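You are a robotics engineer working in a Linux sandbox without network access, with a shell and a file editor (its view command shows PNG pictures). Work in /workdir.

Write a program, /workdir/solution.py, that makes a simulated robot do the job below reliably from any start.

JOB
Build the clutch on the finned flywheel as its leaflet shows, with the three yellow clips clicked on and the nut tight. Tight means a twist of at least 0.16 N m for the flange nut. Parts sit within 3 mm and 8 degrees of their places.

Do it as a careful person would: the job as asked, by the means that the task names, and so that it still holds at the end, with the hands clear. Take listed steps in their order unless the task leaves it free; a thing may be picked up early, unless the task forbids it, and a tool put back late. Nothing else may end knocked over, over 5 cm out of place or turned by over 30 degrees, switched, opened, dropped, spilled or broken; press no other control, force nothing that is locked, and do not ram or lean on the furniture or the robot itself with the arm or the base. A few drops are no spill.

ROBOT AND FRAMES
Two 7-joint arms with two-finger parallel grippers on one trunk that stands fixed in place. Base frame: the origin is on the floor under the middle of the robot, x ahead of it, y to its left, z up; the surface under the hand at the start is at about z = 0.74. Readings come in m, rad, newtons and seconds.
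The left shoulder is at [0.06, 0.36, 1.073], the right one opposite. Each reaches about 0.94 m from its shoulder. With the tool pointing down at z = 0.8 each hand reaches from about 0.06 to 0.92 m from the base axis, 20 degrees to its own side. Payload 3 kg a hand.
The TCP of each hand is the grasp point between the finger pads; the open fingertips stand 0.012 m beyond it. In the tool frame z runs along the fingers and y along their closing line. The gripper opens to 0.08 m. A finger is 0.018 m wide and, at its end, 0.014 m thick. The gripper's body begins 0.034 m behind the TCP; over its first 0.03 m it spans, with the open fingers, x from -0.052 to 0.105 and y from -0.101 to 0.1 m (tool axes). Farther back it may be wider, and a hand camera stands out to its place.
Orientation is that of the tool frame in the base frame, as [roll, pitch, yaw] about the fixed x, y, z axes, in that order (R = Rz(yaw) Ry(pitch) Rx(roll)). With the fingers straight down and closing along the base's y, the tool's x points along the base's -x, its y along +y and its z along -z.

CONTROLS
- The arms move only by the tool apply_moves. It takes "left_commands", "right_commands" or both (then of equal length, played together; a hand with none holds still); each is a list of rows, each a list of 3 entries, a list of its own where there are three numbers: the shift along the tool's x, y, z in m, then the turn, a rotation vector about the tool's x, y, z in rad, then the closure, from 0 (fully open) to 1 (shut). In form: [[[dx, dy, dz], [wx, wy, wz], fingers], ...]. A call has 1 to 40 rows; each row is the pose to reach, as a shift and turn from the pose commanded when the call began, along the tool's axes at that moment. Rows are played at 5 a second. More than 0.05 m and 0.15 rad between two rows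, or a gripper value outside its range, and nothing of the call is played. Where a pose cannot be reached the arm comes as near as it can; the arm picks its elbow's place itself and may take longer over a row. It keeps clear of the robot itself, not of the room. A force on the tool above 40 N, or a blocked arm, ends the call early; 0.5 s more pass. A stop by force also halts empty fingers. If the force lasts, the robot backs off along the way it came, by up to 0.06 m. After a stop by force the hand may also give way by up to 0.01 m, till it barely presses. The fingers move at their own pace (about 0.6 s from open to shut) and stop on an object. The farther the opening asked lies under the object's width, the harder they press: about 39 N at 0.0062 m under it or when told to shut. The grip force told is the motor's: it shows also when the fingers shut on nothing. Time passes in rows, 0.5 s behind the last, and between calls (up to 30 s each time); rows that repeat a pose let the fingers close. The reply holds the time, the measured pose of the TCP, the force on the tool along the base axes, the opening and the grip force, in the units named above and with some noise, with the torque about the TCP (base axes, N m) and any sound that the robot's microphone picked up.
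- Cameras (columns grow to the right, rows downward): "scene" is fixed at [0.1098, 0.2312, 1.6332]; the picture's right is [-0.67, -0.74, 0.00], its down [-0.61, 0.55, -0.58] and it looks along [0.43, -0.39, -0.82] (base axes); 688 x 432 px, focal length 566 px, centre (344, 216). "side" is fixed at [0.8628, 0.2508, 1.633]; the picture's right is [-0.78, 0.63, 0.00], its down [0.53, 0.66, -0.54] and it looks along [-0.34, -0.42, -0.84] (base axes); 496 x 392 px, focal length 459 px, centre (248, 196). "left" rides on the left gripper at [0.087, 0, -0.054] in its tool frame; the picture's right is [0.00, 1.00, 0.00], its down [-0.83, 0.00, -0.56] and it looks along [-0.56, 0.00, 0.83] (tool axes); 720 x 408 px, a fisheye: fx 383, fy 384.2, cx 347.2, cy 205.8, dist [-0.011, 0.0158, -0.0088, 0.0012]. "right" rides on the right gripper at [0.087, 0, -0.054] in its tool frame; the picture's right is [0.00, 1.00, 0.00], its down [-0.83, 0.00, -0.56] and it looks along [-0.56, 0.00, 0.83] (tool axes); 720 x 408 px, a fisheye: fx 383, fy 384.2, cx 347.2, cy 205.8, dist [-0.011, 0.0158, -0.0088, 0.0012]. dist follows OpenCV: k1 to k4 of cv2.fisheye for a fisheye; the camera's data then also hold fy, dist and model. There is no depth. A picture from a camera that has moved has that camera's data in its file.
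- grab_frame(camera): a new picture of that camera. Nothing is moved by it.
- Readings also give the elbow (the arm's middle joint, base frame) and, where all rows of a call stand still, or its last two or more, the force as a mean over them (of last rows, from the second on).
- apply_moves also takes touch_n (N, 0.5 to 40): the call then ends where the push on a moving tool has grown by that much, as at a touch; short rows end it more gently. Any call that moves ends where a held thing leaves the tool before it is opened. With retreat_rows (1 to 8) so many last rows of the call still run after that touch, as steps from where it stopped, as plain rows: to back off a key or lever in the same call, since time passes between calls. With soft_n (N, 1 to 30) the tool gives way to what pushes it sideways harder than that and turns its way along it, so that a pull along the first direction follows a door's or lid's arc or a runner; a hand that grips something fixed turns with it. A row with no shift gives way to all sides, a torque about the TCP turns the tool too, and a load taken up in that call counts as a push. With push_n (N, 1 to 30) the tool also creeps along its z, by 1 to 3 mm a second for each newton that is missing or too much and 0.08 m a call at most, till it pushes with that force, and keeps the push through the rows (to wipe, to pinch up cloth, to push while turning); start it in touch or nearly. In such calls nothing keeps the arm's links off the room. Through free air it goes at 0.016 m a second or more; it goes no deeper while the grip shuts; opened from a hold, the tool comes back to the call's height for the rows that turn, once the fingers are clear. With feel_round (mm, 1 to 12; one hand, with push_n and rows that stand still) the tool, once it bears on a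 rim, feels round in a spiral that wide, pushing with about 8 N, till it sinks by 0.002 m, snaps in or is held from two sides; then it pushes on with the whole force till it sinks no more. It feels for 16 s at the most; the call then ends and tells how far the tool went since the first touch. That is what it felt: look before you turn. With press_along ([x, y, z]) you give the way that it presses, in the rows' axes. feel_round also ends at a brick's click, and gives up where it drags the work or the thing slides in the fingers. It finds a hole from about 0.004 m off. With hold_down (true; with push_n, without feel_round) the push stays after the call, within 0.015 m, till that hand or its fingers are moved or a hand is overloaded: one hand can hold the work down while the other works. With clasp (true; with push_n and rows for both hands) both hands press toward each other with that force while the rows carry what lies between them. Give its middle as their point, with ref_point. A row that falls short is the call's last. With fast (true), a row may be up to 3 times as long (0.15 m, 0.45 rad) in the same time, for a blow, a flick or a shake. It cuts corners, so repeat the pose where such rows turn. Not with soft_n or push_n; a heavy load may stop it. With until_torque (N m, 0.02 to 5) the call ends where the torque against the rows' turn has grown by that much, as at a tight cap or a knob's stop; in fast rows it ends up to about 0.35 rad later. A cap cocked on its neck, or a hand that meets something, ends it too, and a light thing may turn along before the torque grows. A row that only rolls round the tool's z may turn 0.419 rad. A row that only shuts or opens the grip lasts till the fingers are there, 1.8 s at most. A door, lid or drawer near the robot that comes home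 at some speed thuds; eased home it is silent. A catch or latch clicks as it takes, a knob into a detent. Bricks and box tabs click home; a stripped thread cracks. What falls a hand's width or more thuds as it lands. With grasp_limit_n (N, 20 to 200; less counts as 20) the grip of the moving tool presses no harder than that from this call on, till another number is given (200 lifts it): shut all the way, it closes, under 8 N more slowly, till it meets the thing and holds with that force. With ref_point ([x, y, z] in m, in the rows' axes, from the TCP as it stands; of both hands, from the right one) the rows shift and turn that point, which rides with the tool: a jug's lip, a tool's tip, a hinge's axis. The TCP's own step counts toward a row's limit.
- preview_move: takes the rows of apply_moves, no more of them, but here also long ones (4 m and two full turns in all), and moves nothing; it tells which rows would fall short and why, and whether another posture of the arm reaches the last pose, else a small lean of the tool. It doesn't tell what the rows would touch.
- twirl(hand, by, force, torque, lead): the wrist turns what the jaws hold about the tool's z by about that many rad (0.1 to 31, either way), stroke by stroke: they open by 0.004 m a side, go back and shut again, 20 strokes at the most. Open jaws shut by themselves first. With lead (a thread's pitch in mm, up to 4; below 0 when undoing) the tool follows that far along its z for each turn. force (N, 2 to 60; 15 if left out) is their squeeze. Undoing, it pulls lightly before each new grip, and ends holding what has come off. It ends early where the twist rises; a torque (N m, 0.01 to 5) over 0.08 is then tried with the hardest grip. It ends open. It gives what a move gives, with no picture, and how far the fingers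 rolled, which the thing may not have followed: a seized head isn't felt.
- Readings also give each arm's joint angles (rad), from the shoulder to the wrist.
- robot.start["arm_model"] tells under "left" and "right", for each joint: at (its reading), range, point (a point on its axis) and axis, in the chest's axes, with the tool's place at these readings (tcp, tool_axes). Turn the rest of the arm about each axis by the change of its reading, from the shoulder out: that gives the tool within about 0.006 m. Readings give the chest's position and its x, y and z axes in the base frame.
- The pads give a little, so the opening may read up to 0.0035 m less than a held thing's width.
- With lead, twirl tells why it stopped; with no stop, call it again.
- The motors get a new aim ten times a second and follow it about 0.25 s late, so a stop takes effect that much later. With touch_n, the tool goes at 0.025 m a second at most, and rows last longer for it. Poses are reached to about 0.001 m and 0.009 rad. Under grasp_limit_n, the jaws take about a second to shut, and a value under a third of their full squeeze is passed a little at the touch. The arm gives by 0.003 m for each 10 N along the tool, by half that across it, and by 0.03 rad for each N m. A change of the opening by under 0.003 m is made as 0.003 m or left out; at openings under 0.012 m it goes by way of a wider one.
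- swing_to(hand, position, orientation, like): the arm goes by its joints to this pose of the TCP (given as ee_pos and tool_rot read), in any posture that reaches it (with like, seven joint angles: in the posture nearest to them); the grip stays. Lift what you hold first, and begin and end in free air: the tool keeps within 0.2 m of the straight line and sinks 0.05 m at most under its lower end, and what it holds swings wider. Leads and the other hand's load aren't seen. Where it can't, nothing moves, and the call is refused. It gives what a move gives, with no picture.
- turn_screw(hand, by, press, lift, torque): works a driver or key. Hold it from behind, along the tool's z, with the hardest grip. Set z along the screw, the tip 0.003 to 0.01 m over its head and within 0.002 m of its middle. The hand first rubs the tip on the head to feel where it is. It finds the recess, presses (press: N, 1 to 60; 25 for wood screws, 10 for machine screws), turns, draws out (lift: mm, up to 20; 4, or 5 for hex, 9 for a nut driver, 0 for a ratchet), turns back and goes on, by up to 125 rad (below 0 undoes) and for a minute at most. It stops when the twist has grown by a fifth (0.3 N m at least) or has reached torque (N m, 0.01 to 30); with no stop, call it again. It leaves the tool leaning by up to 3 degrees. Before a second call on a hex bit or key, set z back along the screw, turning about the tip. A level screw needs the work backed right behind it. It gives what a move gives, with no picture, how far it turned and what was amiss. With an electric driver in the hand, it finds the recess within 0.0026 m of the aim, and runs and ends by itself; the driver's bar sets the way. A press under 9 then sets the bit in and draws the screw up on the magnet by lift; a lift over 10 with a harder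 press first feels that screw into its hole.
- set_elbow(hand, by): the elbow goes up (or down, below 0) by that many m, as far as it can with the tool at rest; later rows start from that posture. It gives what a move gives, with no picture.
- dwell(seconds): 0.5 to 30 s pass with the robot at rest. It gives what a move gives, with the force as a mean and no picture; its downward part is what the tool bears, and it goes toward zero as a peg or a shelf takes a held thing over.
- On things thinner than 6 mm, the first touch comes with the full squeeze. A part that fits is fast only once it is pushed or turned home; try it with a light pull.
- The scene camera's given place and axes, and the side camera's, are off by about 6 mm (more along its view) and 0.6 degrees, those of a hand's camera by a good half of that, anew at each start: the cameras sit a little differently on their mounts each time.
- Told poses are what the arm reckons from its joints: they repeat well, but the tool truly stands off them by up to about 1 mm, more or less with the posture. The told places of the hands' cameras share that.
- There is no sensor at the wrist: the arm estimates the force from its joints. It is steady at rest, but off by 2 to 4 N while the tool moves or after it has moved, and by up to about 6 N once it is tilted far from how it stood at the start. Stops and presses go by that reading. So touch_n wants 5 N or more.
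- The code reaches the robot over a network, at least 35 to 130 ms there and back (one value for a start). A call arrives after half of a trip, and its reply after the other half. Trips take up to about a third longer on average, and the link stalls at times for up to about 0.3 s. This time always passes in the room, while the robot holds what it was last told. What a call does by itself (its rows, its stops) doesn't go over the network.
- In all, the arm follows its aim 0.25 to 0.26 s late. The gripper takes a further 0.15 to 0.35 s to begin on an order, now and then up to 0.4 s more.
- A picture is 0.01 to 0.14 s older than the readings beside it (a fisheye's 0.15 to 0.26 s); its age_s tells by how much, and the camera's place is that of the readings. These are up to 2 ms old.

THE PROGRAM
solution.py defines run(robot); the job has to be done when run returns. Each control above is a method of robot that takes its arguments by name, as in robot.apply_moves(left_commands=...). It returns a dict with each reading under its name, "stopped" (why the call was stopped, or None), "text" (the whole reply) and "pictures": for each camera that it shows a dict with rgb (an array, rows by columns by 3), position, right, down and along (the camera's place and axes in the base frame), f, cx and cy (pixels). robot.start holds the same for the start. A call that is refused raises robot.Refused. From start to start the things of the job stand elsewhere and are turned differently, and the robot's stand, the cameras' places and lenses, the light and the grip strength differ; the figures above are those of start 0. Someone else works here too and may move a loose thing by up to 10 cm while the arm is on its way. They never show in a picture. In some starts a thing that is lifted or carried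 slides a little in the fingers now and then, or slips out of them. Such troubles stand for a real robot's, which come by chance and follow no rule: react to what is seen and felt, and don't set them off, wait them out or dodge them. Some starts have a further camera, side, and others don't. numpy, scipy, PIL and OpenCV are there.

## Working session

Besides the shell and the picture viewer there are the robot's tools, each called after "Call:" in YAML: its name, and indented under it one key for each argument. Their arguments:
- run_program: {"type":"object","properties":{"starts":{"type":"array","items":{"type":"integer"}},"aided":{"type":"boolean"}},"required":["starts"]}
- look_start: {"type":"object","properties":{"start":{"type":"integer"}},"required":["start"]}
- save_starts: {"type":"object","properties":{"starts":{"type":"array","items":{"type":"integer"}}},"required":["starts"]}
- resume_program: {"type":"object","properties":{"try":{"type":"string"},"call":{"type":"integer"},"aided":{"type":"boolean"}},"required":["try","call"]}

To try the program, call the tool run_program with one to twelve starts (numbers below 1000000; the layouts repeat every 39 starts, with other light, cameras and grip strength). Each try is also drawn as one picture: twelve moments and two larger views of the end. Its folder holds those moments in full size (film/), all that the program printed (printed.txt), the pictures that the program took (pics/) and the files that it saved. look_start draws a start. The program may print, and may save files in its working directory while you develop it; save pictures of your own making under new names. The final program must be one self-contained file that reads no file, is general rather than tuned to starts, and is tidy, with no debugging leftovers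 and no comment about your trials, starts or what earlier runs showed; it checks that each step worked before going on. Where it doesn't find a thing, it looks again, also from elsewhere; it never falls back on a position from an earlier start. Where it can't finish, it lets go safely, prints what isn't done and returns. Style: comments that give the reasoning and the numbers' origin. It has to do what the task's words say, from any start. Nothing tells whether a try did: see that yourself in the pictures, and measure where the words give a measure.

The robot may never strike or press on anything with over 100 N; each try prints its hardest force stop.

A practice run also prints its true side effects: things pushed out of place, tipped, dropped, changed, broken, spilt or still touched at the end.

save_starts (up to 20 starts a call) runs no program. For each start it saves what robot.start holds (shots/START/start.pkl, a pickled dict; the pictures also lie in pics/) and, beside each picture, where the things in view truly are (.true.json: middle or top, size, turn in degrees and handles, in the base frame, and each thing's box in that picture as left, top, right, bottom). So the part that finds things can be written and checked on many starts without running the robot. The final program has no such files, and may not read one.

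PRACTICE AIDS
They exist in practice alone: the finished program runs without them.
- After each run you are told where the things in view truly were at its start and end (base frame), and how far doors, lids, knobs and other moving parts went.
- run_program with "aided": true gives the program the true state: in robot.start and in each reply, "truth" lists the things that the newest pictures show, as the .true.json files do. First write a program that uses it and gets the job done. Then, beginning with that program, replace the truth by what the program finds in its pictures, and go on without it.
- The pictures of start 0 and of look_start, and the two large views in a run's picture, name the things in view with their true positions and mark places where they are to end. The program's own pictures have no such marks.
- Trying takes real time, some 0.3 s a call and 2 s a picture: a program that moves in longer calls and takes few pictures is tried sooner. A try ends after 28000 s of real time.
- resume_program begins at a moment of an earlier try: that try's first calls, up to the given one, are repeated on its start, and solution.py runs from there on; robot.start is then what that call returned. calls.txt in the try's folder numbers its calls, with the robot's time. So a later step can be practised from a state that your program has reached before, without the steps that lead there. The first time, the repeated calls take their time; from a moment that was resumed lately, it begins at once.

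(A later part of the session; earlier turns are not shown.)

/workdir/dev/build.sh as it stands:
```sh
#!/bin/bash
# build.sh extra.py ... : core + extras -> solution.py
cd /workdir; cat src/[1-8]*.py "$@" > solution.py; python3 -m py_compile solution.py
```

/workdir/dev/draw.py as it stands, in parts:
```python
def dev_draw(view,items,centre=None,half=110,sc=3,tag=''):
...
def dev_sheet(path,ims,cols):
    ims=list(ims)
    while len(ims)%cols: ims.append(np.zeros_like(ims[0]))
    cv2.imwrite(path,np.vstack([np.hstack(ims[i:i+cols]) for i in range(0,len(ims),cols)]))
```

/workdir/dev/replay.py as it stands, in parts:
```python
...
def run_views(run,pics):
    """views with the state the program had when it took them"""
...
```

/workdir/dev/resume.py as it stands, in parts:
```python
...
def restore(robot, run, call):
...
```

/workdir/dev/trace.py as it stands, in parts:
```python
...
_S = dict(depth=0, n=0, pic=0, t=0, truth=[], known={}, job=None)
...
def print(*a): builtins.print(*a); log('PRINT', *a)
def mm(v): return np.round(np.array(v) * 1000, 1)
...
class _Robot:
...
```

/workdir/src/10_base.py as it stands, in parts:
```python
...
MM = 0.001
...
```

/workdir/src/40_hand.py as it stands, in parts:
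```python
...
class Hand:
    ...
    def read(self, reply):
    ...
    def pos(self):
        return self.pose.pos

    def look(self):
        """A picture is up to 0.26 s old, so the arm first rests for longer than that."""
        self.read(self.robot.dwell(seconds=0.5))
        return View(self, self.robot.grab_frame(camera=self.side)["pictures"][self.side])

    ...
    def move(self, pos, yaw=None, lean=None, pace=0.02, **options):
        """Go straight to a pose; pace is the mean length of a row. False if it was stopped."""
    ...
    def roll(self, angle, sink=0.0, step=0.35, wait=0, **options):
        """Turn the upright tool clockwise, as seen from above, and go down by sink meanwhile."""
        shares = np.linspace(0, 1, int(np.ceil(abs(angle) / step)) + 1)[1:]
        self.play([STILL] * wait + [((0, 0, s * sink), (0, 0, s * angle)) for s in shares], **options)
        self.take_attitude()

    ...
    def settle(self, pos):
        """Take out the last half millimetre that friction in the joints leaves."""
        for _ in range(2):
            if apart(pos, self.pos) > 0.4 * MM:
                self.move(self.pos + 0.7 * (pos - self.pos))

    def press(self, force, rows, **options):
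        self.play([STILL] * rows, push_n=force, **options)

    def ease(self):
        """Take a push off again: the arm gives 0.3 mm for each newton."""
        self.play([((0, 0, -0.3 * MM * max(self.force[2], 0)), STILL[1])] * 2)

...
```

```bash
cd /workdir && cat dev/mont.py | head -30; cat dev/replay.py; cat dev/draw.py; awk '$1>=674 && $1<=742' runs/028_start41/log.txt | grep -v 'truth new' | cut -c1-190; ls runs/028_start41/pics | tail -3
```

```text
import sys,cv2,numpy as np
out=sys.argv[1]; cols=int(sys.argv[2]); sc=float(sys.argv[3]); fs=sys.argv[4:]
ims=[]
for f in fs:
    im=cv2.imread(f); 
    if ims: im=cv2.resize(im,(ims[0].shape[1],ims[0].shape[0]),interpolation=cv2.INTER_CUBIC if sc>1 else cv2.INTER_AREA)
    else: im=cv2.resize(im,None,fx=sc,fy=sc,interpolation=cv2.INTER_CUBIC if sc>1 else cv2.INTER_AREA)
    cv2.putText(im,f.split('/')[-1][:-4],(3,14),0,0.5,(0,255,255),1)
    ims.append(im)
while len(ims)%cols: ims.append(np.zeros_like(ims[0]))
cv2.imwrite(out,np.vstack([np.hstack(ims[i:i+cols]) for i in range(0,len(ims),cols)]))
exec(open('/workdir/dev/load.py').read())
SH={s.name:s for s in (FLYWHEEL,SHIM,SHOE,CLIP,BUSH,DRUM,NUT,RACK)}
_P=lambda p: Pose(p[0],np.array(p[1]))
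def run_views(run,pics):
    """views with the state the program had when it took them"""
    rows={d['pic']:d for d in map(json.loads,open(run+'/views.jsonl'))}
    pngs=[p for p in sorted(glob.glob(run+'/pics/*.png'),key=lambda p:int(os.path.basename(p).split('_')[0])) if not os.path.basename(p).startswith('000_')]
    out=[]
    for n in (pics if pics is not None else rows):
        d=rows[n]; h=FakeHand(d); h.mount=_P(d['mount']); h.pose=_P(d['pose']); h.wood=d['wood'] and complex(*d['wood'])
        v=View(h,read_pic(pngs[n-1])); v.d=d; v.name=str(n)
        v.seated=[(SH[s],_P(p)) for s,p in d['seated']]; v.fw=d['fw'] and _P(d['fw']); v.loose=[Part(SH[s],_P(p)) for s,p in d['loose']]
        v.load=d['load'] and (SH[d['load'][0]],v.tool@_P(d['load'][1])); v.rack=d['rack'] and Part(RACK,_P(d['rack'])); out.append(v)
    return out
def dev_draw(view,items,centre=None,half=110,sc=3,tag=''):
    rgb=np.clip(np.exp(view.image)-12,0,255)
    im=(255*(rgb[:,:,::-1]/255.)**0.7).astype(np.uint8)
    if centre is None: x0=y0=0; W,H=im.shape[1]*sc,im.shape[0]*sc
    else:
        u=view.project(np.array([centre]))[0]; x0,y0=int(u[0]-half),int(u[1]-half); W=H=2*half*sc
    im=cv2.warpAffine(im,np.array([[sc,0,-x0*sc],[0,sc,-y0*sc]],float),(int(W),int(H)),flags=cv2.INTER_CUBIC)
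    for it in items:
        e=it if isinstance(it,np.ndarray) else visible_edges(view,*it)
        if not len(e): continue
        g=view.misses(e,2)[0]
        for q,gg in zip(view.project(e[:,:3]),g):
            cv2.circle(im,(int(round((q[0]-x0)*sc*16)),int(round((q[1]-y0)*sc*16))),16,(0,255,0) if abs(gg)<1 else (0,0,255),-1,cv2.LINE_AA,4)
    cv2.putText(im,tag,(3,14),0,0.5,(0,255,255),1)
    return im
def dev_sheet(path,ims,cols):
    ims=list(ims)
    while len(ims)%cols: ims.append(np.zeros_like(ims[0]))
    cv2.imwrite(path,np.vstack([np.hstack(ims[i:i+cols]) for i in range(0,len(ims),cols)]))
 675   769    look -> pic 154 yaw 0.30 lean -0.00 elbow [ 0.2  -0.32  1.37]
 675   769    load drum [ 0.7 -0.3 38.6] shift [ 0.  0. -0.] tilt 0.02 m0.75 TRUTH-est [-0. -0. -0.] tilt 1
 675   769    measure_flywheel -> [ 516.8 -216.9    0.2] y60.1 t0.00 m0.66
 676   770    . r [ 517.1 -216.5  114.2] o33.8 F [0.8, -1.6, -3.1] Tz -0.11 e-318  
 678   771    look -> pic 155 yaw 0.30 lean -0.00 elbow [ 0.2  -0.32  1.37]
 678   771    load drum [ 0.7 -0.3 38.6] shift [ 0.  0. -0.] tilt 0.02 m0.77 TRUTH-est [ 0. -0. -1.] tilt 0
 678   771    measure_flywheel -> [ 516.6 -216.7    0.2] y60.3 t0.00 m0.69
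 678   771   line_up -> goal [ 517.2 -216.3   60.8] off [-0.2 -0.2 53.4]
 679   774    . r [ 517.4 -216.3   77.8] o33.8 F [1.1, -1.1, -4.1] Tz -0.03 e-308 {'touch_n': 6} ['stopped in row 14 (right hand): the force on the tool changed by as much as was asked; the 
 679   774   lower -> 18.0
 680   778   . r [ 518.4 -216.2   59. ] o33.8 F [-6.8, -3.8, 22.7] Tz -0.14 e-305 {'push_n': 25} 
 681   779   . r [ 518.4 -216.2   59. ] o33.8 F [-1.8, -1.9, 8.2] Tz -0.15 e-304  
 682   781   . r [ 518.4 -216.2   59. ] o47.8 F [0.1, -0.6, -0.8] Tz -0.12 e-305  
 683   782   . r [ 517.1 -216.3   92.6] o47.8 F [1.0, -1.6, -2.3] Tz -0.16 e-313  
 683   782   inspect 
 684   783    . r [ 517.3 -216.4   97.4] o47.8 F [0.5, -0.8, -2.8] Tz -0.22 e-313  
 685   784    . r [ 531.5 -212.   110.1] o47.8 F [0.2, 0.6, -3.6] Tz -0.17 e-314 swing 
 687   785    look -> pic 156 yaw 0.30 lean -0.00 elbow [ 0.21 -0.31  1.36]
 687   785    measure_flywheel -> [ 517.1 -216.7    0.8] y60.7 t0.00 m0.71
 687   785   inspect -> drum [ 0.1 -0.  22. ] y-12.2 m0.74
 687   785  mount ======== nut
 687   785   examine nut [ 615.8 -147.8    0.2] y-1.0 t0.00 right yaw 3.65 lean 0.00 feel 0
 688   790    . r [ 616.  -147.7   97. ] o47.8 F [2.8, -0.7, -4.2] Tz -0.16 e-285 swing 
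 690   791    look -> pic 157 yaw 3.65 lean 0.00 elbow [ 0.27 -0.29  1.31]
 690   791    locate -> nut [ 616.9 -147.8    0.2] y-2.7 t0.00 m0.94 TRUTH-est [ 0. -0. -0.] tilt 0
 690   791   take nut [ 616.9 -147.8    0.2] y-2.7 t0.00 right yaw 3.62 lean 0.00 feel 0
 691   793    . r [ 615.9 -147.7   97. ] o33.8 F [2.7, -0.8, -4.3] Tz -0.16 e-285  
 692   794    . r [ 618.  -147.6   47.1] o33.8 F [0.5, -0.4, -3.1] Tz -0.16 e-273  
 694   795    look -> pic 158 yaw 3.62 lean 0.00 elbow [ 0.29 -0.27  1.29]
 695   796    . r [ 616.6 -148.2   38.6] o33.8 F [0.8, -0.8, -2.9] Tz 0.06 e-272  
 696   797    . r [ 616.3 -147.1   17.5] o33.8 F [1.3, 0.2, -3.3] Tz -0.13 e-269 {'touch_n': 8} 
 697   799    . r [ 616.4 -148.4   17.4] o18.5 F [1.5, 0.0, -3.3] Tz -0.11 e-269  
 698   800    . r [ 617.  -148.    32.4] o18.5 F [0.6, -0.1, -4.5] Tz -0.28 e-272  
 700   802    look -> pic 159 yaw 3.61 lean 0.00 elbow [ 0.3  -0.27  1.28]
 700   802    load nut [ 1.2 -0.2 16.6] shift [ 0.5 -0.2 -0.5] tilt 0.01 m1.00 TRUTH-est [-1. -1. -1.] tilt 0
 700   802   line_up 
 701   803    . r [ 616.6 -147.9  102.1] o18.5 F [-0.3, -0.4, -2.8] Tz -0.2 e-282  
 702   804    . r [ 501.7 -217.8  101.6] o18.5 F [-0.6, -1.0, -2.5] Tz -0.12 e-315 swing 
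 704   805    look -> pic 160 yaw 3.19 lean 0.00 elbow [ 0.2  -0.32  1.37]
 704   805    load nut [ 1.  -0.  16.7] shift [-0.2  0.1  0.1] tilt 0.00 m0.92 TRUTH-est [-1. -0. -1.] tilt 0
 704   805    measure_flywheel -> [ 516.6 -216.6    0. ] y61.7 t0.00 m0.51
 705   806    . r [ 515.  -216.   101.3] o18.5 F [-0.7, -0.9, -2.7] Tz -0.14 e-314  
 706   807    . r [ 515.7 -216.9  100. ] o18.5 F [-1.3, -0.3, -2.4] Tz -0.2 e-314  
 707   808    . r [ 515.3 -216.8   92.8] o18.5 F [-0.7, -0.1, -2.3] Tz 0.06 e-313 {'touch_n': 8} 
 709   809    look -> pic 161 yaw 3.18 lean 0.00 elbow [ 0.21 -0.31  1.36]
 709   809    load nut [ 1.   0.  16.7] shift [-0.  0. -0.] tilt 0.00 m0.92 TRUTH-est [-0. -0. -1.] tilt 0
 709   809    measure_flywheel -> [ 517.  -216.3    0.4] y61.8 t0.00 m0.52
 710   810    . r [ 516.4 -216.9   92.6] o18.5 F [-0.9, -0.5, -3.0] Tz -0.04 e-313  
 711   810    . r [ 516.4 -216.7   92.4] o18.5 F [-1.7, -0.8, -3.1] Tz -0.12 e-313  
 713   812    look -> pic 162 yaw 3.18 lean 0.00 elbow [ 0.21 -0.31  1.36]
 713   812    load nut [ 1.   0.1 16.7] shift [ 0.  0. -0.] tilt 0.01 m0.91 TRUTH-est [-0. -0. -1.] tilt 0
 713   812    measure_flywheel -> [ 516.8 -216.5    0.3] y62.0 t0.00 m0.49
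 714   812    . r [ 516.3 -216.5   92.4] o18.5 F [-1.4, -0.7, -2.9] Tz -0.11 e-313  
 715   813    . r [ 515.3 -216.7   92.4] o18.5 F [-1.1, -0.5, -3.0] Tz -0.2 e-313  
 717   814    look -> pic 163 yaw 3.18 lean 0.00 elbow [ 0.21 -0.31  1.36]
 717   814    load nut [ 1.   0.1 16.7] shift [-0.  0.  0.] tilt 0.01 m0.94 TRUTH-est [-0. -0. -1.] tilt 0
 717   814    measure_flywheel -> [ 517.5 -216.5    0.4] y61.5 t0.00 m0.60
 718   815    . r [ 516.3 -215.6   92.4] o18.5 F [-1.4, -0.7, -3.1] Tz -0.12 e-312  
 719   816    . r [ 516.1 -216.5   93.1] o18.5 F [-1.4, -0.6, -2.9] Tz -0.42 e-313  
 719   816   line_up -> goal [ 516.5 -216.4   79.1] off [-0.4 -0.1 14. ]
 720   818    . r [ 516.2 -216.4   87.1] o18.5 F [-0.8, -0.7, -3.9] Tz 0.0 e-311 {'touch_n': 5} ['stopped in row 8 (right hand): the force on the tool changed by as much as was asked; the co
 720   818   lower -> 8.0
 721   821   . r [ 516.4 -216.9   86.3] o18.5 F [1.7, -0.7, -5.1] Tz -0.22 e-230  
 722   822   . r [ 516.4 -216.9   86.3] o30.4 F [1.4, -0.1, -2.5] Tz -0.32 e-230  
 723   825   . r [ 516.2 -216.3   86.8] o30.4 F [-0.8, -0.7, -3.0] Tz -0.07 e-314  
 725   826    look -> pic 164 yaw 3.19 lean -0.00 elbow [ 0.22 -0.31  1.36]
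 725   826   measure_nut -> [ 517.3 -216.5   70.1] y91.4 t0.00 m0.93 TRUTH-est [-1. -0. -1.] tilt 0
 726   827   . r [ 517.  -216.2   86.7] o30.4 F [-0.7, -0.3, -2.5] Tz -0.08 e-314  
 727   829   . r [ 517.  -216.2   86.7] o18.5 F [-0.7, -0.4, -2.2] Tz -0.11 e-314  
 728   832   . r [ 517.3 -216.3   85.8] o18.5 F [0.5, -0.4, -2.6] Tz -0.18 e-229  
 729   833   . r [ 517.3 -216.3   85.8] o29.4 F [0.3, -0.8, -2.6] Tz -0.16 e-229  
 730   836   . r [ 517.4 -216.7   86. ] o29.4 F [-0.2, -0.9, -3.5] Tz -0.34 e-314  
 732   837    look -> pic 165 yaw 3.17 lean 0.00 elbow [ 0.22 -0.31  1.35]
 732   837   measure_nut -> [ 517.7 -216.9   68.4] y-148.8 t0.00 m0.98 TRUTH-est [ 0. -0. -0.] tilt 0
 733   838   . r [ 517.3 -216.5   86. ] o29.4 F [-0.2, -1.4, -3.5] Tz -0.33 e-313  
 734   839   . r [ 517.5 -217.2   86.1] o18.5 F [-0.1, -0.9, -3.6] Tz -0.26 e-313  
 735   842   . r [ 517.3 -217.    85.4] o18.5 F [-2.0, -3.0, -1.9] Tz -0.07 e-226  
 736   844   . r [ 517.3 -217.1   85.4] o29.4 F [0.7, -1.1, -1.9] Tz -0.11 e-226  
 737   847   . r [ 517.8 -216.6   84.9] o29.4 F [1.0, -1.5, -1.4] Tz -0.24 e-312  
 739   848    look -> pic 166 yaw 3.17 lean -0.00 elbow [ 0.22 -0.31  1.35]
 739   848   measure_nut -> [ 517.5 -216.8   67.9] y-29.3 t0.00 m0.93 TRUTH-est [-0. -0. -1.] tilt 0
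 740   849   . r [ 517.6 -217.1   85.9] o29.4 F [1.2, -1.0, -1.6] Tz -0.26 e-313  
 741   850   . r [ 517.6 -217.    85.7] o18.5 F [1.4, -0.9, -1.7] Tz -0.26 e-313  
 742   854   . r [ 518.  -217.3   84.7] o18.5 F [0.7, -0.4, -2.8] Tz -0.16 e-228  
996_right.png
999_right.json
999_right.png
```

```bash
cd /workdir && grep -v ' \. [lr] \|look ->\|measure_flywheel\|  load \|truth new' runs/028_start44/log.txt | cut -c1-170 | awk '$1<700' | grep -n 'PRINT\|mount =\|lower\|inspect ->\|fetch\|survey ->' | cut -c1-150
```

```text
4:  40    44   survey -> fw [ 610.2 -134.8    0. ] y92.0 t0.00; drum [ 616. -292.]; bush [728.  10.]; shoe [493. 101.]; shoe [774. 185.]; shoe [457. -
11:  59    76  mount ======== shim
17:  82   106   lower -> -0.3
19:  87   111   inspect -> shim [-12.5  22.1  20. ] y0.0 m0.92
20:  87   111  mount ======== shim
26: 111   140   lower -> 0.3
28: 116   145   inspect -> shim [-12.8 -22.   20. ] y0.0 m0.88
29: 116   145  mount ======== shim
35: 139   174   lower -> 0.1
37: 144   179   inspect -> shim [25.4  0.1 20. ] y0.0 m0.92
38: 144   179  mount ======== shoe
44: 172   217   lower -> -0.3
46: 177   222   inspect -> shoe [ 0.4 -0.2 21.5] y0.5 m0.86
47: 177   222  mount ======== shoe
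53: 201   252   lower -> 0.3
55: 206   257   inspect -> shoe [-0.2  0.  21.5] y120.2 m0.94
56: 206   257  mount ======== shoe
57: 206   257   fetch shoe
62: 226   290  mount ======== shoe
68: 250   320   lower -> 0.0
70: 255   325   inspect -> shoe [-0.2  0.2 21.5] y-119.2 m0.88
71: 255   325  mount ======== clip
77: 283   356   lower -> 1.2
79: 290   366   inspect -> clip [-12.8  22.2  33.8] y-0.0 m0.97
80: 290   366  mount ======== clip
86: 323   402   lower -> 1.2
88: 330   412   inspect -> clip [-12.8 -22.2  33.8] y0.0 m1.00
89: 330   412  mount ======== clip
93: 340   425  PRINT Setback 1: the jaws closed to 0.0 mm on the clip.
97: 382   475   survey -> fw [ 610. -134.   -0.] y92.0 t0.00; drum [ 616. -292.]; bush [728.  10.]; nut [681. -41.]; clip [ 680. -347.]
101: 386   485  mount ======== clip
107: 421   528   lower -> 1.3
109: 429   538   inspect -> clip [25.6  0.  33.8] y-0.0 m1.00
110: 429   538  mount ======== bush
117: 482   621   lower -> 1.7
119: 487   625   inspect -> bush [ 0.1  0.2 30. ] y0.0 m0.71
120: 487   625  mount ======== drum
126: 510   653   lower -> 18.6
128: 518   664  PRINT Setback 2: the flywheel is not where it was.
132: 558   710   survey -> fw [ 611.8 -133.9   -0. ] y112.0 t0.00; nut [681. -41.]
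134: 562   718  PRINT Setback 3: the flywheel is not where it was.
138: 602   764   survey -> fw [ 611.7 -133.4   -0. ] y0.0 t0.00; nut [682. -41.]
140: 606   772  PRINT Setback 4: the flywheel is not where it was.
143: 646   816  PRINT Setback 5: the flywheel is not to be seen.
146: 686   861  PRINT Setback 6: the flywheel is not to be seen.
```

```bash
cd /workdir && awk '$1>=429 && $1<=520' runs/028_start44/log.txt | grep -v 'truth new\|look ->' | cut -c1-175 | awk '$1<450 || $1>470'; cat > tmp/k1.py <<'E'
exec(open('/workdir/dev/replay.py').read())
vs=run_views('runs/028_start41',[164,165,166,167,168])
ims=[]
for v in vs:
    c=v.fw((0,0,0.075))
    ims.append(dev_draw(v,[],c,60,3,v.name))
dev_sheet('tmp/o.png',ims,3)
E
python3 tmp/k1.py
```

```text
 429   538    measure_flywheel -> [ 612.2 -133.9   -0.1] y91.8 t0.00 m0.86
 429   538   inspect -> clip [25.6  0.  33.8] y-0.0 m1.00
 429   538  mount ======== bush
 429   538   close_shoes 
 430   541    . r [ 616.6 -148.1  110.3] o79.6 F [0.9, 0.7, 0.5] Tz -0.08 e-281  
 431   544    . r [ 612.1 -133.9   96.5] o79.6 F [0.3, -1.7, 1.4] Tz -0.2 e-278 swing 
 433   545    measure_flywheel -> [ 612.1 -134.     0.3] y92.0 t0.00 m0.83
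 434   546    . r [ 612.1 -134.    59.1] o79.6 F [-0.3, -2.3, 2.1] Tz -0.08 e-270  
 435   548    . r [ 612.6 -134.1   40.6] o79.6 F [1.4, -0.6, 1.9] Tz 0.02 e-267 {'touch_n': 8} 
 436   554    . r [ 612.4 -134.1   40.6] o70.2 F [-0.2, -0.5, 1.3] Tz -0.07 e-267 {'grasp_limit_n': 20} 
 437   555    . r [ 612.4 -134.1   40.6] o80.0 F [-0.1, -0.4, 1.3] Tz -0.07 e-267 {'grasp_limit_n': 200} 
 438   556    . r [ 612.  -134.1   57.7] o80.0 F [-1.6, -0.3, 0.5] Tz -0.16 e-270  
 439   559    . r [ 612.5 -134.3   58.3] o80.0 F [0.0, -1.5, -0.2] Tz 0.03 e-302  
 440   560    . r [ 612.  -133.3   42.1] o80.0 F [-0.7, -1.5, 2.6] Tz -0.1 e-301 {'touch_n': 8} 
 441   566    . r [ 611.8 -133.4   42.1] o70.2 F [1.5, -1.5, 1.2] Tz -0.03 e-301 {'grasp_limit_n': 20} 
 442   568    . r [ 611.8 -133.4   42.1] o80.0 F [-0.6, -1.6, 1.1] Tz -0.03 e-301 {'grasp_limit_n': 200} 
 443   569    . r [ 611.4 -133.5   56.4] o80.0 F [0.3, -1.2, -0.7] Tz 0.07 e-304  
 444   572    . r [ 612.4 -134.3   59.1] o80.0 F [-0.2, -1.0, 1.8] Tz -0.12 e-336  
 445   573    . r [ 612.3 -133.5   41.6] o80.0 F [0.1, -2.1, 2.4] Tz -0.03 e-333 {'touch_n': 8} 
 446   579    . r [ 612.  -133.9   41.5] o70.2 F [-0.1, -1.2, 1.5] Tz 0.01 e-334 {'grasp_limit_n': 20} 
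 447   581    . r [ 612.  -133.8   41.5] o80.0 F [-0.3, -1.0, 1.4] Tz 0.0 e-334 {'grasp_limit_n': 200} 
 448   582    . r [ 612.6 -133.5   57.8] o80.0 F [-0.3, -2.1, -0.8] Tz -0.2 e-331  
 449   583    . r [ 611.9 -133.6   97.2] o80.0 F [-0.4, 0.7, -0.4] Tz -0.14 e-336  
 449   583   examine bush [728.   10.4  -0. ] y-0.0 t0.00 right yaw 0.52 lean 0.00 feel 0
 471   609    . r [ 613.  -134.4  104.4] o20.5 F [-0.3, -0.7, 0.6] Tz -0.05 e-277  
 473   610    load bush [-0.7  0.  29.5] shift [ 0.   0.  -0.1] tilt 0.01 m0.88 TRUTH-est [-1.  0.  0.] tilt 0
 473   610    measure_flywheel -> [ 612.9 -133.1   -0.7] y91.7 t0.00 m0.56
 474   611    . r [ 612.  -133.9  103.7] o20.5 F [-0.1, -0.3, -0.2] Tz -0.04 e-275  
 475   612    . r [ 612.  -132.6  104.2] o20.5 F [0.4, -0.7, 0.4] Tz -0.04 e-277  
 477   613    load bush [-0.8  0.  29.7] shift [-0.   0.   0.2] tilt 0.01 m0.94 TRUTH-est [-1.  0.  0.] tilt 0
 477   613    measure_flywheel -> [ 613.1 -133.    -0.8] y91.7 t0.00 m0.58
 478   614    . r [ 612.  -133.6  104.6] o20.5 F [-1.2, 0.6, -0.5] Tz -0.09 e-277  
 479   615    . r [ 612.3 -133.5  104.6] o20.5 F [0.5, 0.8, -1.0] Tz -0.08 e-277  
 481   616    load bush [-0.9  0.  29.7] shift [-0.1  0.   0. ] tilt 0.01 m0.88 TRUTH-est [-1.  0.  0.] tilt 0
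 481   616    measure_flywheel -> [ 612.8 -133.1   -0.8] y91.6 t0.00 m0.60
 481   616   line_up -> goal [ 612.  -133.5   58.9] off [ 0.2  0.  45.5]
 482   621    . r [ 612.3 -133.6   59.6] o20.5 F [0.5, 0.0, 1.1] Tz 0.06 e-268 {'touch_n': 6} ['stopped in row 16 (right hand): the force on the tool changed by as much as was
 482   621   lower -> 1.7
 483   622   . r [ 612.3 -133.6   59.6] o32.4 F [0.5, 0.1, 1.2] Tz 0.06 e-268  
 484   623   . r [ 612.3 -133.4   96.3] o32.4 F [0.0, -1.9, -0.2] Tz -0.11 e-275  
 484   623   inspect 
 485   624    . r [ 626.4 -127.4  109.1] o32.4 F [0.1, -1.5, 0.3] Tz -0.13 e-275 swing 
 487   625    measure_flywheel -> [ 612.7 -133.4   -0.8] y91.6 t0.00 m0.55
 487   625   inspect -> bush [ 0.1  0.2 30. ] y0.0 m0.71
 487   625  mount ======== drum
 487   625   examine drum [ 617.3 -292.    -0. ] y39.8 t0.00 right yaw 0.17 lean 0.00 feel 0
 488   627    . r [ 617.6 -292.3   96.6] o32.4 F [-0.3, 0.9, 1.2] Tz -0.01 e-336 swing 
 490   628    locate -> drum [ 616.4 -292.3   -0. ] y39.5 t0.00 m0.70 TRUTH-est [1. 0. 1.] tilt 0
 490   628   take drum [ 616.4 -292.3   -0. ] y39.5 t0.00 right yaw 0.17 lean 0.00 feel 0
 491   630    . r [ 617.5 -292.1   96.6] o50.5 F [-0.6, 0.7, 1.0] Tz 0.01 e-336  
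 492   631    . r [ 616.7 -291.8   68.8] o50.5 F [-0.6, 0.2, 1.7] Tz 0.05 e-334  
 495   633    . r [ 615.9 -291.8   60.4] o50.5 F [0.4, -1.5, 1.5] Tz 0.08 e-332  
 496   635    . r [ 616.7 -292.1   39.4] o50.5 F [-0.9, -0.3, 2.9] Tz -0.1 e-332 {'touch_n': 8} 
 497   637    . r [ 616.5 -292.1   39.4] o33.7 F [-1.0, -0.4, 3.0] Tz -0.08 e-332  
 498   638    . r [ 616.2 -292.    54.4] o33.7 F [-1.5, -0.9, -2.7] Tz -0.24 e-333  
 500   639    load drum [ 0.6 -0.4 38.5] shift [ 0.3 -0.4 -1. ] tilt 0.02 m0.75 TRUTH-est [ 0.  0. -1.] tilt 0
 500   639   line_up 
 501   641    . r [ 615.7 -292.4  123.9] o33.7 F [-1.2, -1.4, -2.1] Tz -0.09 e-338  
 502   643    . r [ 626.9 -128.2  124.1] o33.7 F [-0.7, -0.2, -0.4] Tz -0.2 e-279 swing 
 504   644    load drum [ 0.4 -0.1 38.8] shift [-0.2  0.3  0.2] tilt 0.02 m0.76 TRUTH-est [-0.  0. -0.] tilt 0
 504   644    measure_flywheel -> [ 612.6 -133.6   -0.1] y93.0 t0.00 m0.59
 505   646    . r [ 612.6 -131.9  123.6] o33.7 F [1.3, -0.9, 1.2] Tz -0.01 e-281  
 506   647    . r [ 613.7 -133.2  122.3] o33.7 F [-1.6, -0.2, -0.9] Tz -0.04 e-282  
 507   648    . r [ 613.  -133.1  114.4] o33.7 F [-0.6, -0.8, 1.1] Tz 0.1 e-281 {'touch_n': 8} 
 509   649    load drum [ 0.4 -0.  38.6] shift [-0.   0.1 -0.2] tilt 0.01 m0.75 TRUTH-est [ 1.  0. -0.] tilt 0
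 509   649    measure_flywheel -> [ 612.8 -133.    -0. ] y94.2 t0.00 m0.60
 509   649   line_up -> goal [ 613.1 -132.8   60.6] off [-0.  -0.3 54. ]
 510   653    . r [ 613.1 -133.3   78.2] o33.7 F [-1.5, -0.3, 1.4] Tz -0.01 e-273 {'touch_n': 6} ['stopped in row 14 (right hand): the force on the tool changed by as much as 
 510   653   lower -> 18.6
 511   657   . r [ 613.7 -133.1   64.9] o33.8 F [-9.2, -1.8, 24.6] Tz 0.18 e-272 {'push_n': 25} 
 512   658   . r [ 613.7 -133.2   64.8] o33.8 F [-2.1, 1.4, 8.0] Tz 0.19 e-272  
 513   660   . r [ 613.6 -133.2   64.8] o47.9 F [-2.3, 0.1, 2.8] Tz 0.19 e-272  
 514   661   . r [ 613.6 -133.4   92.3] o47.9 F [0.3, -0.6, -1.0] Tz -0.15 e-276  
 514   661   inspect 
 515   662    . r [ 613.4 -133.4   97.3] o47.9 F [-0.8, 0.0, -1.1] Tz -0.09 e-279  
 516   663    . r [ 627.  -127.3  109.9] o47.9 F [-1.4, -0.8, -0.5] Tz -0.04 e-277 swing 
 518   664  PRINT Setback 2: the flywheel is not where it was.
 518   664  prepare 
 518   664   survey 
 519   668    . r [ 379.9 -359.9  310.3] o47.9 F [1.3, 0.9, 0.4] Tz -0.13 e-361 swing 
 520   669    . l [379.9 360.1 309.5] o79.8 F [0.6, -1.2, -1.2] Tz -0.01 e363  
```

View /workdir/tmp/o.png

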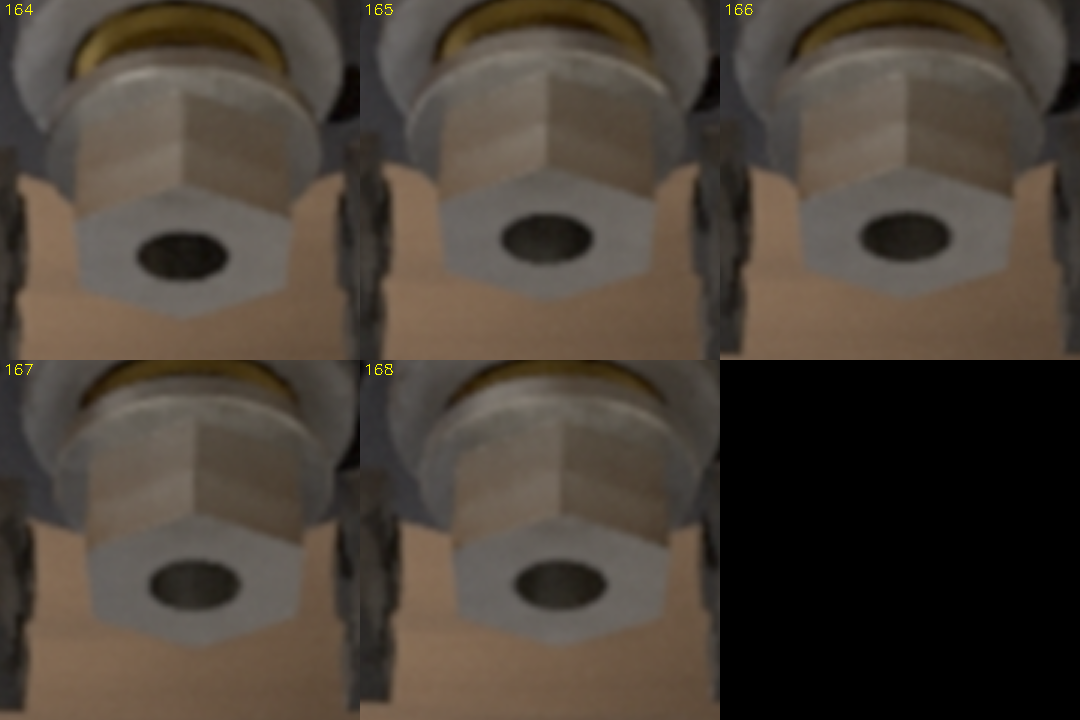

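```bash
cd /workdir && cat > tmp/k1.py <<'E'
exec(open('/workdir/dev/replay.py').read())
rows=[json.loads(l) for l in open('runs/028_start44/views.jsonl')]
sel=[d for d in rows if 425<=d['call']<=565 and any('shoe' in t['name'] for t in d['truth'])]
for d in sel:
    print(d['pic'],d['call'],[(t['name'][-4:],[round(1000*c) for c in t['centre']],t['yaw'],t['tilt']) for t in d['truth'] if any(k in t['name'] for k in ('shoe','drum','flyw'))])
pics=[d['pic'] for d in rows if d['call'] in (429,433,487,518,562)]
vs=run_views('runs/028_start44',pics)
dev_sheet('tmp/o.png',[dev_draw(v,[],v.fw((0,0,0.03)),125,2,v.name) for v in vs],3)
E
python3 tmp/k1.py | cut -c1-260
```

```text
96 429 [('heel', [612, -134, 776], 2.0, 0), ('shoe', [604, -155, 768], -148.0, 0), ('shoe', [598, -116, 768], 92.0, 0), ('shoe', [634, -129, 768], -27.0, 0), ('drum', [617, -292, 760], -80.0, 0)]
97 433 [('heel', [612, -134, 776], 2.0, 0), ('shoe', [604, -155, 768], -148.0, 0), ('shoe', [598, -116, 768], 92.0, 0), ('shoe', [634, -129, 768], -27.0, 0), ('drum', [617, -292, 760], -80.0, 0)]
98 452 [('heel', [612, -133, 776], 2.0, 0), ('shoe', [604, -154, 768], -147.0, 0), ('shoe', [598, -116, 768], 93.0, 0), ('shoe', [634, -130, 768], -26.0, 0), ('drum', [617, -292, 760], -80.0, 0)]
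99 456 [('heel', [612, -133, 776], 2.0, 0), ('shoe', [604, -154, 768], -147.0, 0), ('shoe', [598, -116, 768], 93.0, 0), ('shoe', [634, -130, 768], -26.0, 0), ('drum', [617, -292, 760], -80.0, 0)]
100 462 [('heel', [612, -133, 776], 2.0, 0), ('shoe', [604, -154, 768], -147.0, 0), ('shoe', [598, -116, 768], 93.0, 0), ('shoe', [634, -130, 768], -26.0, 0), ('drum', [617, -292, 760], -80.0, 0)]
101 466 [('heel', [612, -133, 776], 2.0, 0), ('shoe', [604, -154, 768], -147.0, 0), ('shoe', [598, -116, 768], 93.0, 0), ('shoe', [634, -130, 768], -26.0, 0), ('drum', [617, -292, 760], -80.0, 0)]
102 473 [('heel', [612, -133, 776], 2.0, 0), ('shoe', [604, -154, 768], -147.0, 0), ('shoe', [598, -116, 768], 93.0, 0), ('shoe', [634, -130, 768], -26.0, 0), ('drum', [617, -292, 760], -80.0, 0)]
103 477 [('heel', [612, -133, 776], 2.0, 0), ('shoe', [604, -154, 768], -147.0, 0), ('shoe', [598, -116, 768], 93.0, 0), ('shoe', [634, -130, 768], -26.0, 0), ('drum', [617, -292, 760], -80.0, 0)]
104 481 [('heel', [612, -133, 776], 2.0, 0), ('shoe', [604, -154, 768], -147.0, 0), ('shoe', [598, -116, 768], 93.0, 0), ('shoe', [634, -130, 768], -26.0, 0), ('drum', [617, -292, 760], -80.0, 0)]
105 487 [('heel', [612, -133, 776], 2.0, 0), ('shoe', [604, -154, 768], -147.0, 0), ('shoe', [598, -116, 768], 93.0, 0), ('shoe', [634, -130, 768], -26.0, 0), ('drum', [617, -292, 760], -80.0, 0)]
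106 490 [('heel', [612, -133, 776], 2.0, 0), ('shoe', [604, -154, 768], -147.0, 0), ('shoe', [598, -116, 768], 93.0, 0), ('shoe', [634, -130, 768], -26.0, 0), ('drum', [617, -292, 760], -80.0, 0)]
107 494 [('heel', [612, -133, 776], 2.0, 0), ('shoe', [604, -154, 768], -147.0, 0), ('shoe', [598, -116, 768], 93.0, 0), ('shoe', [634, -130, 768], -26.0, 0), ('drum', [617, -292, 760], -80.0, 0)]
108 500 [('heel', [612, -133, 776], 2.0, 0), ('shoe', [604, -154, 768], -147.0, 0), ('shoe', [598, -116, 768], 93.0, 0), ('shoe', [634, -130, 768], -26.0, 0), ('drum', [616, -292, 774], -80.0, 0)]
109 504 [('heel', [612, -133, 776], 2.0, 0), ('shoe', [604, -154, 768], -147.0, 0), ('shoe', [598, -116, 768], 93.0, 0), ('shoe', [634, -130, 768], -26.0, 0), ('drum', [627, -128, 844], -67.0, 0)]
110 509 [('heel', [612, -133, 776], 2.0, 0), ('shoe', [604, -154, 768], -147.0, 0), ('shoe', [598, -116, 768], 93.0, 0), ('shoe', [634, -130, 768], -26.0, 0), ('drum', [614, -133, 835], -67.0, 0)]
111 518 [('heel', [612, -133, 776], 2.0, 0), ('shoe', [605, -154, 768], -147.0, 0), ('shoe', [598, -116, 768], 93.0, 0), ('shoe', [634, -130, 768], -27.0, 0), ('drum', [612, -134, 787], -67.0, 6)]
112 523 [('heel', [612, -133, 776], 2.0, 0), ('shoe', [605, -154, 768], -147.0, 0), ('shoe', [598, -116, 768], 93.0, 0), ('shoe', [634, -130, 768], -27.0, 0), ('drum', [612, -134, 787], -67.0, 6)]
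113 526 [('heel', [612, -133, 776], 2.0, 0), ('shoe', [605, -154, 768], -147.0, 0), ('shoe', [598, -116, 768], 93.0, 0), ('shoe', [634, -130, 768], -27.0, 0), ('drum', [612, -134, 787], -67.0, 6)]
114 529 [('heel', [612, -133, 776], 2.0, 0), ('shoe', [605, -154, 768], -147.0, 0), ('shoe', [598, -116, 768], 93.0, 0), ('shoe', [634, -130, 768], -27.0, 0), ('drum', [612, -134, 787], -67.0, 6)]
115 532 [('heel', [612, -133, 776], 2.0, 0), ('shoe', [605, -154, 768], -147.0, 0), ('shoe', [598, -116, 768], 93.0, 0), ('shoe', [634, -130, 768], -27.0, 0), ('drum', [612, -134, 787], -67.0, 6)]
116 537 [('heel', [612, -133, 776], 2.0, 0), ('shoe', [605, -154, 768], -147.0, 0), ('shoe', [598, -116, 768], 93.0, 0), ('shoe', [634, -130, 768], -27.0, 0), ('drum', [612, -134, 787], -67.0, 6)]
117 540 [('heel', [612, -133, 776], 2.0, 0), ('shoe', [605, -154, 768], -147.0, 0), ('shoe', [598, -116, 768], 93.0, 0), ('shoe', [634, -130, 768], -27.0, 0), ('drum', [612, -134, 787], -67.0, 6)]
118 543 [('heel', [612, -133, 776], 2.0, 0), ('shoe', [605, -154, 768], -147.0, 0), ('shoe', [598, -116, 768], 93.0, 0), ('shoe', [634, -130, 768], -27.0, 0), ('drum', [612, -134, 787], -67.0, 6)]
119 546 [('heel', [612, -133, 776], 2.0, 0), ('shoe', [605, -154, 768], -147.0, 0), ('shoe', [598, -116, 768], 93.0, 0), ('shoe', [634, -130, 768], -27.0, 0), ('drum', [612, -134, 787], -67.0, 6)]
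120 549 [('heel', [612, -133, 776], 2.0, 0), ('shoe', [605, -154, 768], -147.0, 0), ('shoe', [598, -116, 768], 93.0, 0), ('shoe', [634, -130, 768], -27.0, 0), ('drum', [612, -134, 787], -67.0, 6)]
121 552 [('heel', [612, -133, 776], 2.0, 0), ('shoe', [605, -154, 768], -147.0, 0), ('shoe', [598, -116, 768], 93.0, 0), ('shoe', [634, -130, 768], -27.0, 0), ('drum', [612, -134, 787], -67.0, 6)]
122 555 [('heel', [612, -133, 776], 2.0, 0), ('shoe', [605, -154, 768], -147.0, 0), ('shoe', [598, -116, 768], 93.0, 0), ('shoe', [634, -130, 768], -27.0, 0), ('drum', [612, -134, 787], -67.0, 6)]
123 558 [('heel', [612, -133, 776], 2.0, 0), ('shoe', [605, -154, 768], -147.0, 0), ('shoe', [598, -116, 768], 93.0, 0), ('shoe', [634, -130, 768], -27.0, 0), ('drum', [612, -134, 787], -67.0, 6)]
124 562 [('heel', [612, -133, 776], 2.0, 0), ('shoe', [605, -154, 768], -147.0, 0), ('shoe', [598, -116, 768], 93.0, 0), ('shoe', [634, -130, 768], -27.0, 0), ('drum', [612, -134, 787], -67.0, 6)]
```

View /workdir/tmp/o.png

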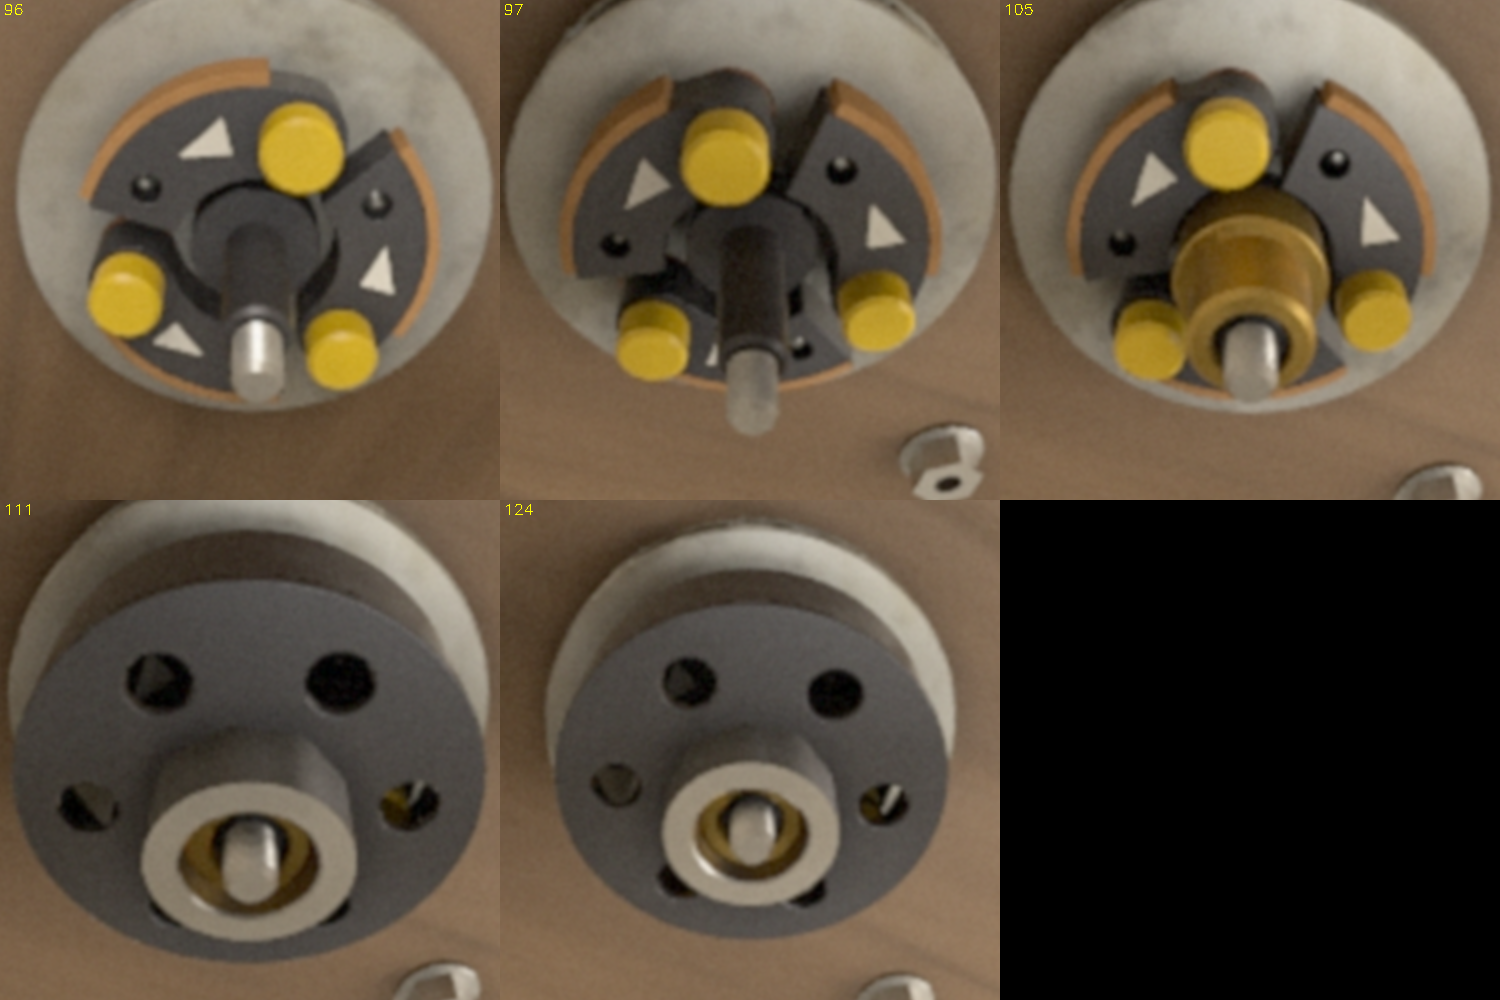

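```bash
cd /workdir && cat > tmp/e5.py <<'E'
def run(robot):
    r=_Robot(robot)
    try:
        job=restore(r,'028_start44',509); h=job.worker; h.closure=1.0
        top=h.pos.copy(); top[:2]=(0.6122,-0.1331); yaw=h.yaw
        def tr():
            h.look(); return [(t['name'][-4:],[round(1000*c) for c in t['centre']],t['yaw'],t['tilt']) for t in _S['truth'] if any(k in t['name'] for k in ('drum','flyw'))]
        for mode in ('feel','roll','plain'):
            for off in ((1.2,0),(0,1.2),(-1.2,0),(0,-1.2)):
                p=top+np.r_[off,0]*MM
                h.move(np.r_[p[:2],0.74+0.090],yaw,pace=0.01); h.settle(np.r_[p[:2],0.74+0.084]); h.move(np.r_[p[:2],0.74+0.084])
                start=mm(h.pos-[0,0,0.74]); zs=[]
                h.move(np.r_[h.pos[:2],0.74+0.0595],pace=0.002,touch_n=6); zs.append(mm(h.pos[2]-0.74))
                for k in range(2):
                    if h.pos[2]>0.74+0.062:
                        if mode=='feel': h.press(8,5,feel_round=2)
                        elif mode=='roll': h.roll(-1.2,step=0.08,push_n=7)
                        else: h.press(8,15)
                        zs.append(mm(h.pos[2]-0.74)); h.ease()
                print(mode,off,start[:2],zs,mm(h.pos[:2]),tr())
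                h.move(np.r_[h.pos[:2],0.74+0.090],pace=0.004)
    except Exception: builtins.print(traceback.format_exc()[-600:])
E
dev/build.sh dev/trace.py dev/resume.py tmp/e5.py
```

```text
(no output)
```

Call:
resume_program:
  try: "028_start44"
  call: 509
  aided: true

```text
start 44: the program ran to its end; ended at 896 s after 103 calls; force stops 2, the hardest at 40 N; side effects: clutch drum is still touched; picture: runs/029_start44/film.png
truly, at the start (base frame, m): finned flywheel middle [0.611, -0.134, 0.776], turned 2.0 degrees; copper shim middle [0.595, 0.086, 0.756], turned -90.0 degrees; clutch shoe middle [0.492, 0.102, 0.746], turned -123.0 degrees; copper shim middle [0.597, 0.041, 0.756], turned -84.0 degrees; clutch shoe middle [0.457, -0.094, 0.746], turned -85.0 degrees; copper shim middle [0.595, -0.006, 0.756], turned -90.0 degrees; clutch shoe middle [0.772, 0.186, 0.746], turned -19.0 degrees; bronze bush middle [0.729, 0.01, 0.756], turned -130.0 degrees; clutch drum middle [0.617, -0.292, 0.76], turned -80.0 degrees; pivot clip middle [0.493, -0.274, 0.744], turned 78.0 degrees; pivot clip middle [0.727, -0.112, 0.744], turned 171.0 degrees; pivot clip middle [0.727, -0.401, 0.744], turned 5.0 degrees; flange nut middle [0.683, -0.041, 0.747], turned 100.0 degrees; valve cap middle [0.595, 0.281, 0.751], turned -90.0 degrees; inlet strainer middle [0.68, 0.32, 0.766], turned -90.0 degrees; valve cap middle [0.595, 0.353, 0.751], turned -90.0 degrees
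truly, at the end (base frame, m): finned flywheel middle [0.612, -0.134, 0.776], turned 9.0 degrees; copper shim middle [0.608, -0.109, 0.761], turned -153.0 degrees; clutch shoe middle [0.608, -0.155, 0.768], turned -140.0 degrees; copper shim middle [0.637, -0.143, 0.761], turned 77.0 degrees; clutch shoe middle [0.597, -0.118, 0.768], turned 101.0 degrees; copper shim middle [0.593, -0.15, 0.761], turned -51.0 degrees; clutch shoe middle [0.633, -0.128, 0.768], turned -20.0 degrees; bronze bush middle [0.613, -0.134, 0.812], turned -141.0 degrees; clutch drum middle [0.612, -0.134, 0.808], turned -67.0 degrees; pivot clip middle [0.636, -0.143, 0.778], turned -134.0 degrees; pivot clip middle [0.593, -0.15, 0.778], turned -124.0 degrees; pivot clip middle [0.608, -0.109, 0.778], turned 166.0 degrees; flange nut middle [0.683, -0.041, 0.747], turned 100.0 degrees; clutch leaflet middle [0.924, -0.12, 0.873], turned -90.0 degrees; valve cap middle [0.595, 0.353, 0.751], turned -90.0 degrees; valve cap middle [0.595, 0.425, 0.751], turned -90.0 degrees
feel (1.2, 0) [ 613.1 -133.4] [np.float64(78.0), np.float64(70.4), np.float64(68.0)] [ 612.1 -134. ] [('heel', [612, -134, 776], 0.0, 0), ('drum', [611, -134, 788], -67.0, 5)]
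feel (0, 1.2) [ 612.1 -131.5] [np.float64(68.1), np.float64(66.4), np.float64(64.7)] [ 611.1 -135.3] [('heel', [611, -135, 776], 2.0, 0), ('drum', [610, -135, 785], -67.0, 4)]
feel (-1.2, 0) [ 610.6 -132.9] [np.float64(64.8), np.float64(63.4), np.float64(62.3)] [ 609.  -131.4] [('heel', [610, -132, 776], 6.0, 0), ('drum', [609, -131, 783], -68.0, 3)]
feel (0, -1.2) [ 612.5 -134.4] [np.float64(62.2), np.float64(61.6)] [ 611.3 -136.2] [('heel', [612, -135, 776], 8.0, 0), ('drum', [612, -136, 782], -67.0, 0)]
roll (1.2, 0) [ 613.7 -133.8] [np.float64(61.6)] [ 613.8 -133.5] [('heel', [614, -133, 776], 9.0, 0), ('drum', [614, -133, 782], -67.0, 0)]
roll (0, 1.2) [ 612.2 -132.1] [np.float64(61.8)] [ 612.4 -131.7] [('heel', [613, -132, 776], 9.0, 0), ('drum', [613, -131, 782], -67.0, 1)]
roll (-1.2, 0) [ 610.7 -132.6] [np.float64(61.6)] [ 610.6 -132.8] [('heel', [611, -132, 776], 9.0, 0), ('drum', [611, -133, 782], -67.0, 0)]
roll (0, -1.2) [ 612.  -133.8] [np.float64(61.8)] [ 611.8 -134. ] [('heel', [612, -134, 776], 9.0, 0), ('drum', [612, -134, 782], -67.0, 0)]
plain (1.2, 0) [ 613.7 -133. ] [np.float64(61.8)] [ 613.9 -133.1] [('heel', [613, -133, 776], 9.0, 0), ('drum', [614, -133, 782], -67.0, 1)]
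plain (0, 1.2) [ 611.8 -131.6] [np.float64(61.8)] [ 611.7 -131.7] [('heel', [612, -131, 776], 9.0, 0), ('drum', [612, -131, 782], -67.0, 0)]
plain (-1.2, 0) [ 611.4 -132.4] [np.float64(61.6)] [ 611.1 -133. ] [('heel', [611, -133, 776], 9.0, 0), ('drum', [611, -133, 782], -67.0, 0)]
plain (0, -1.2) [ 612.7 -134.9] [np.float64(62.3), np.float64(62.0)] [ 612.3 -134.8] [('heel', [612, -134, 776], 9.0, 0), ('drum', [612, -134, 782], -67.0, 0)]
```

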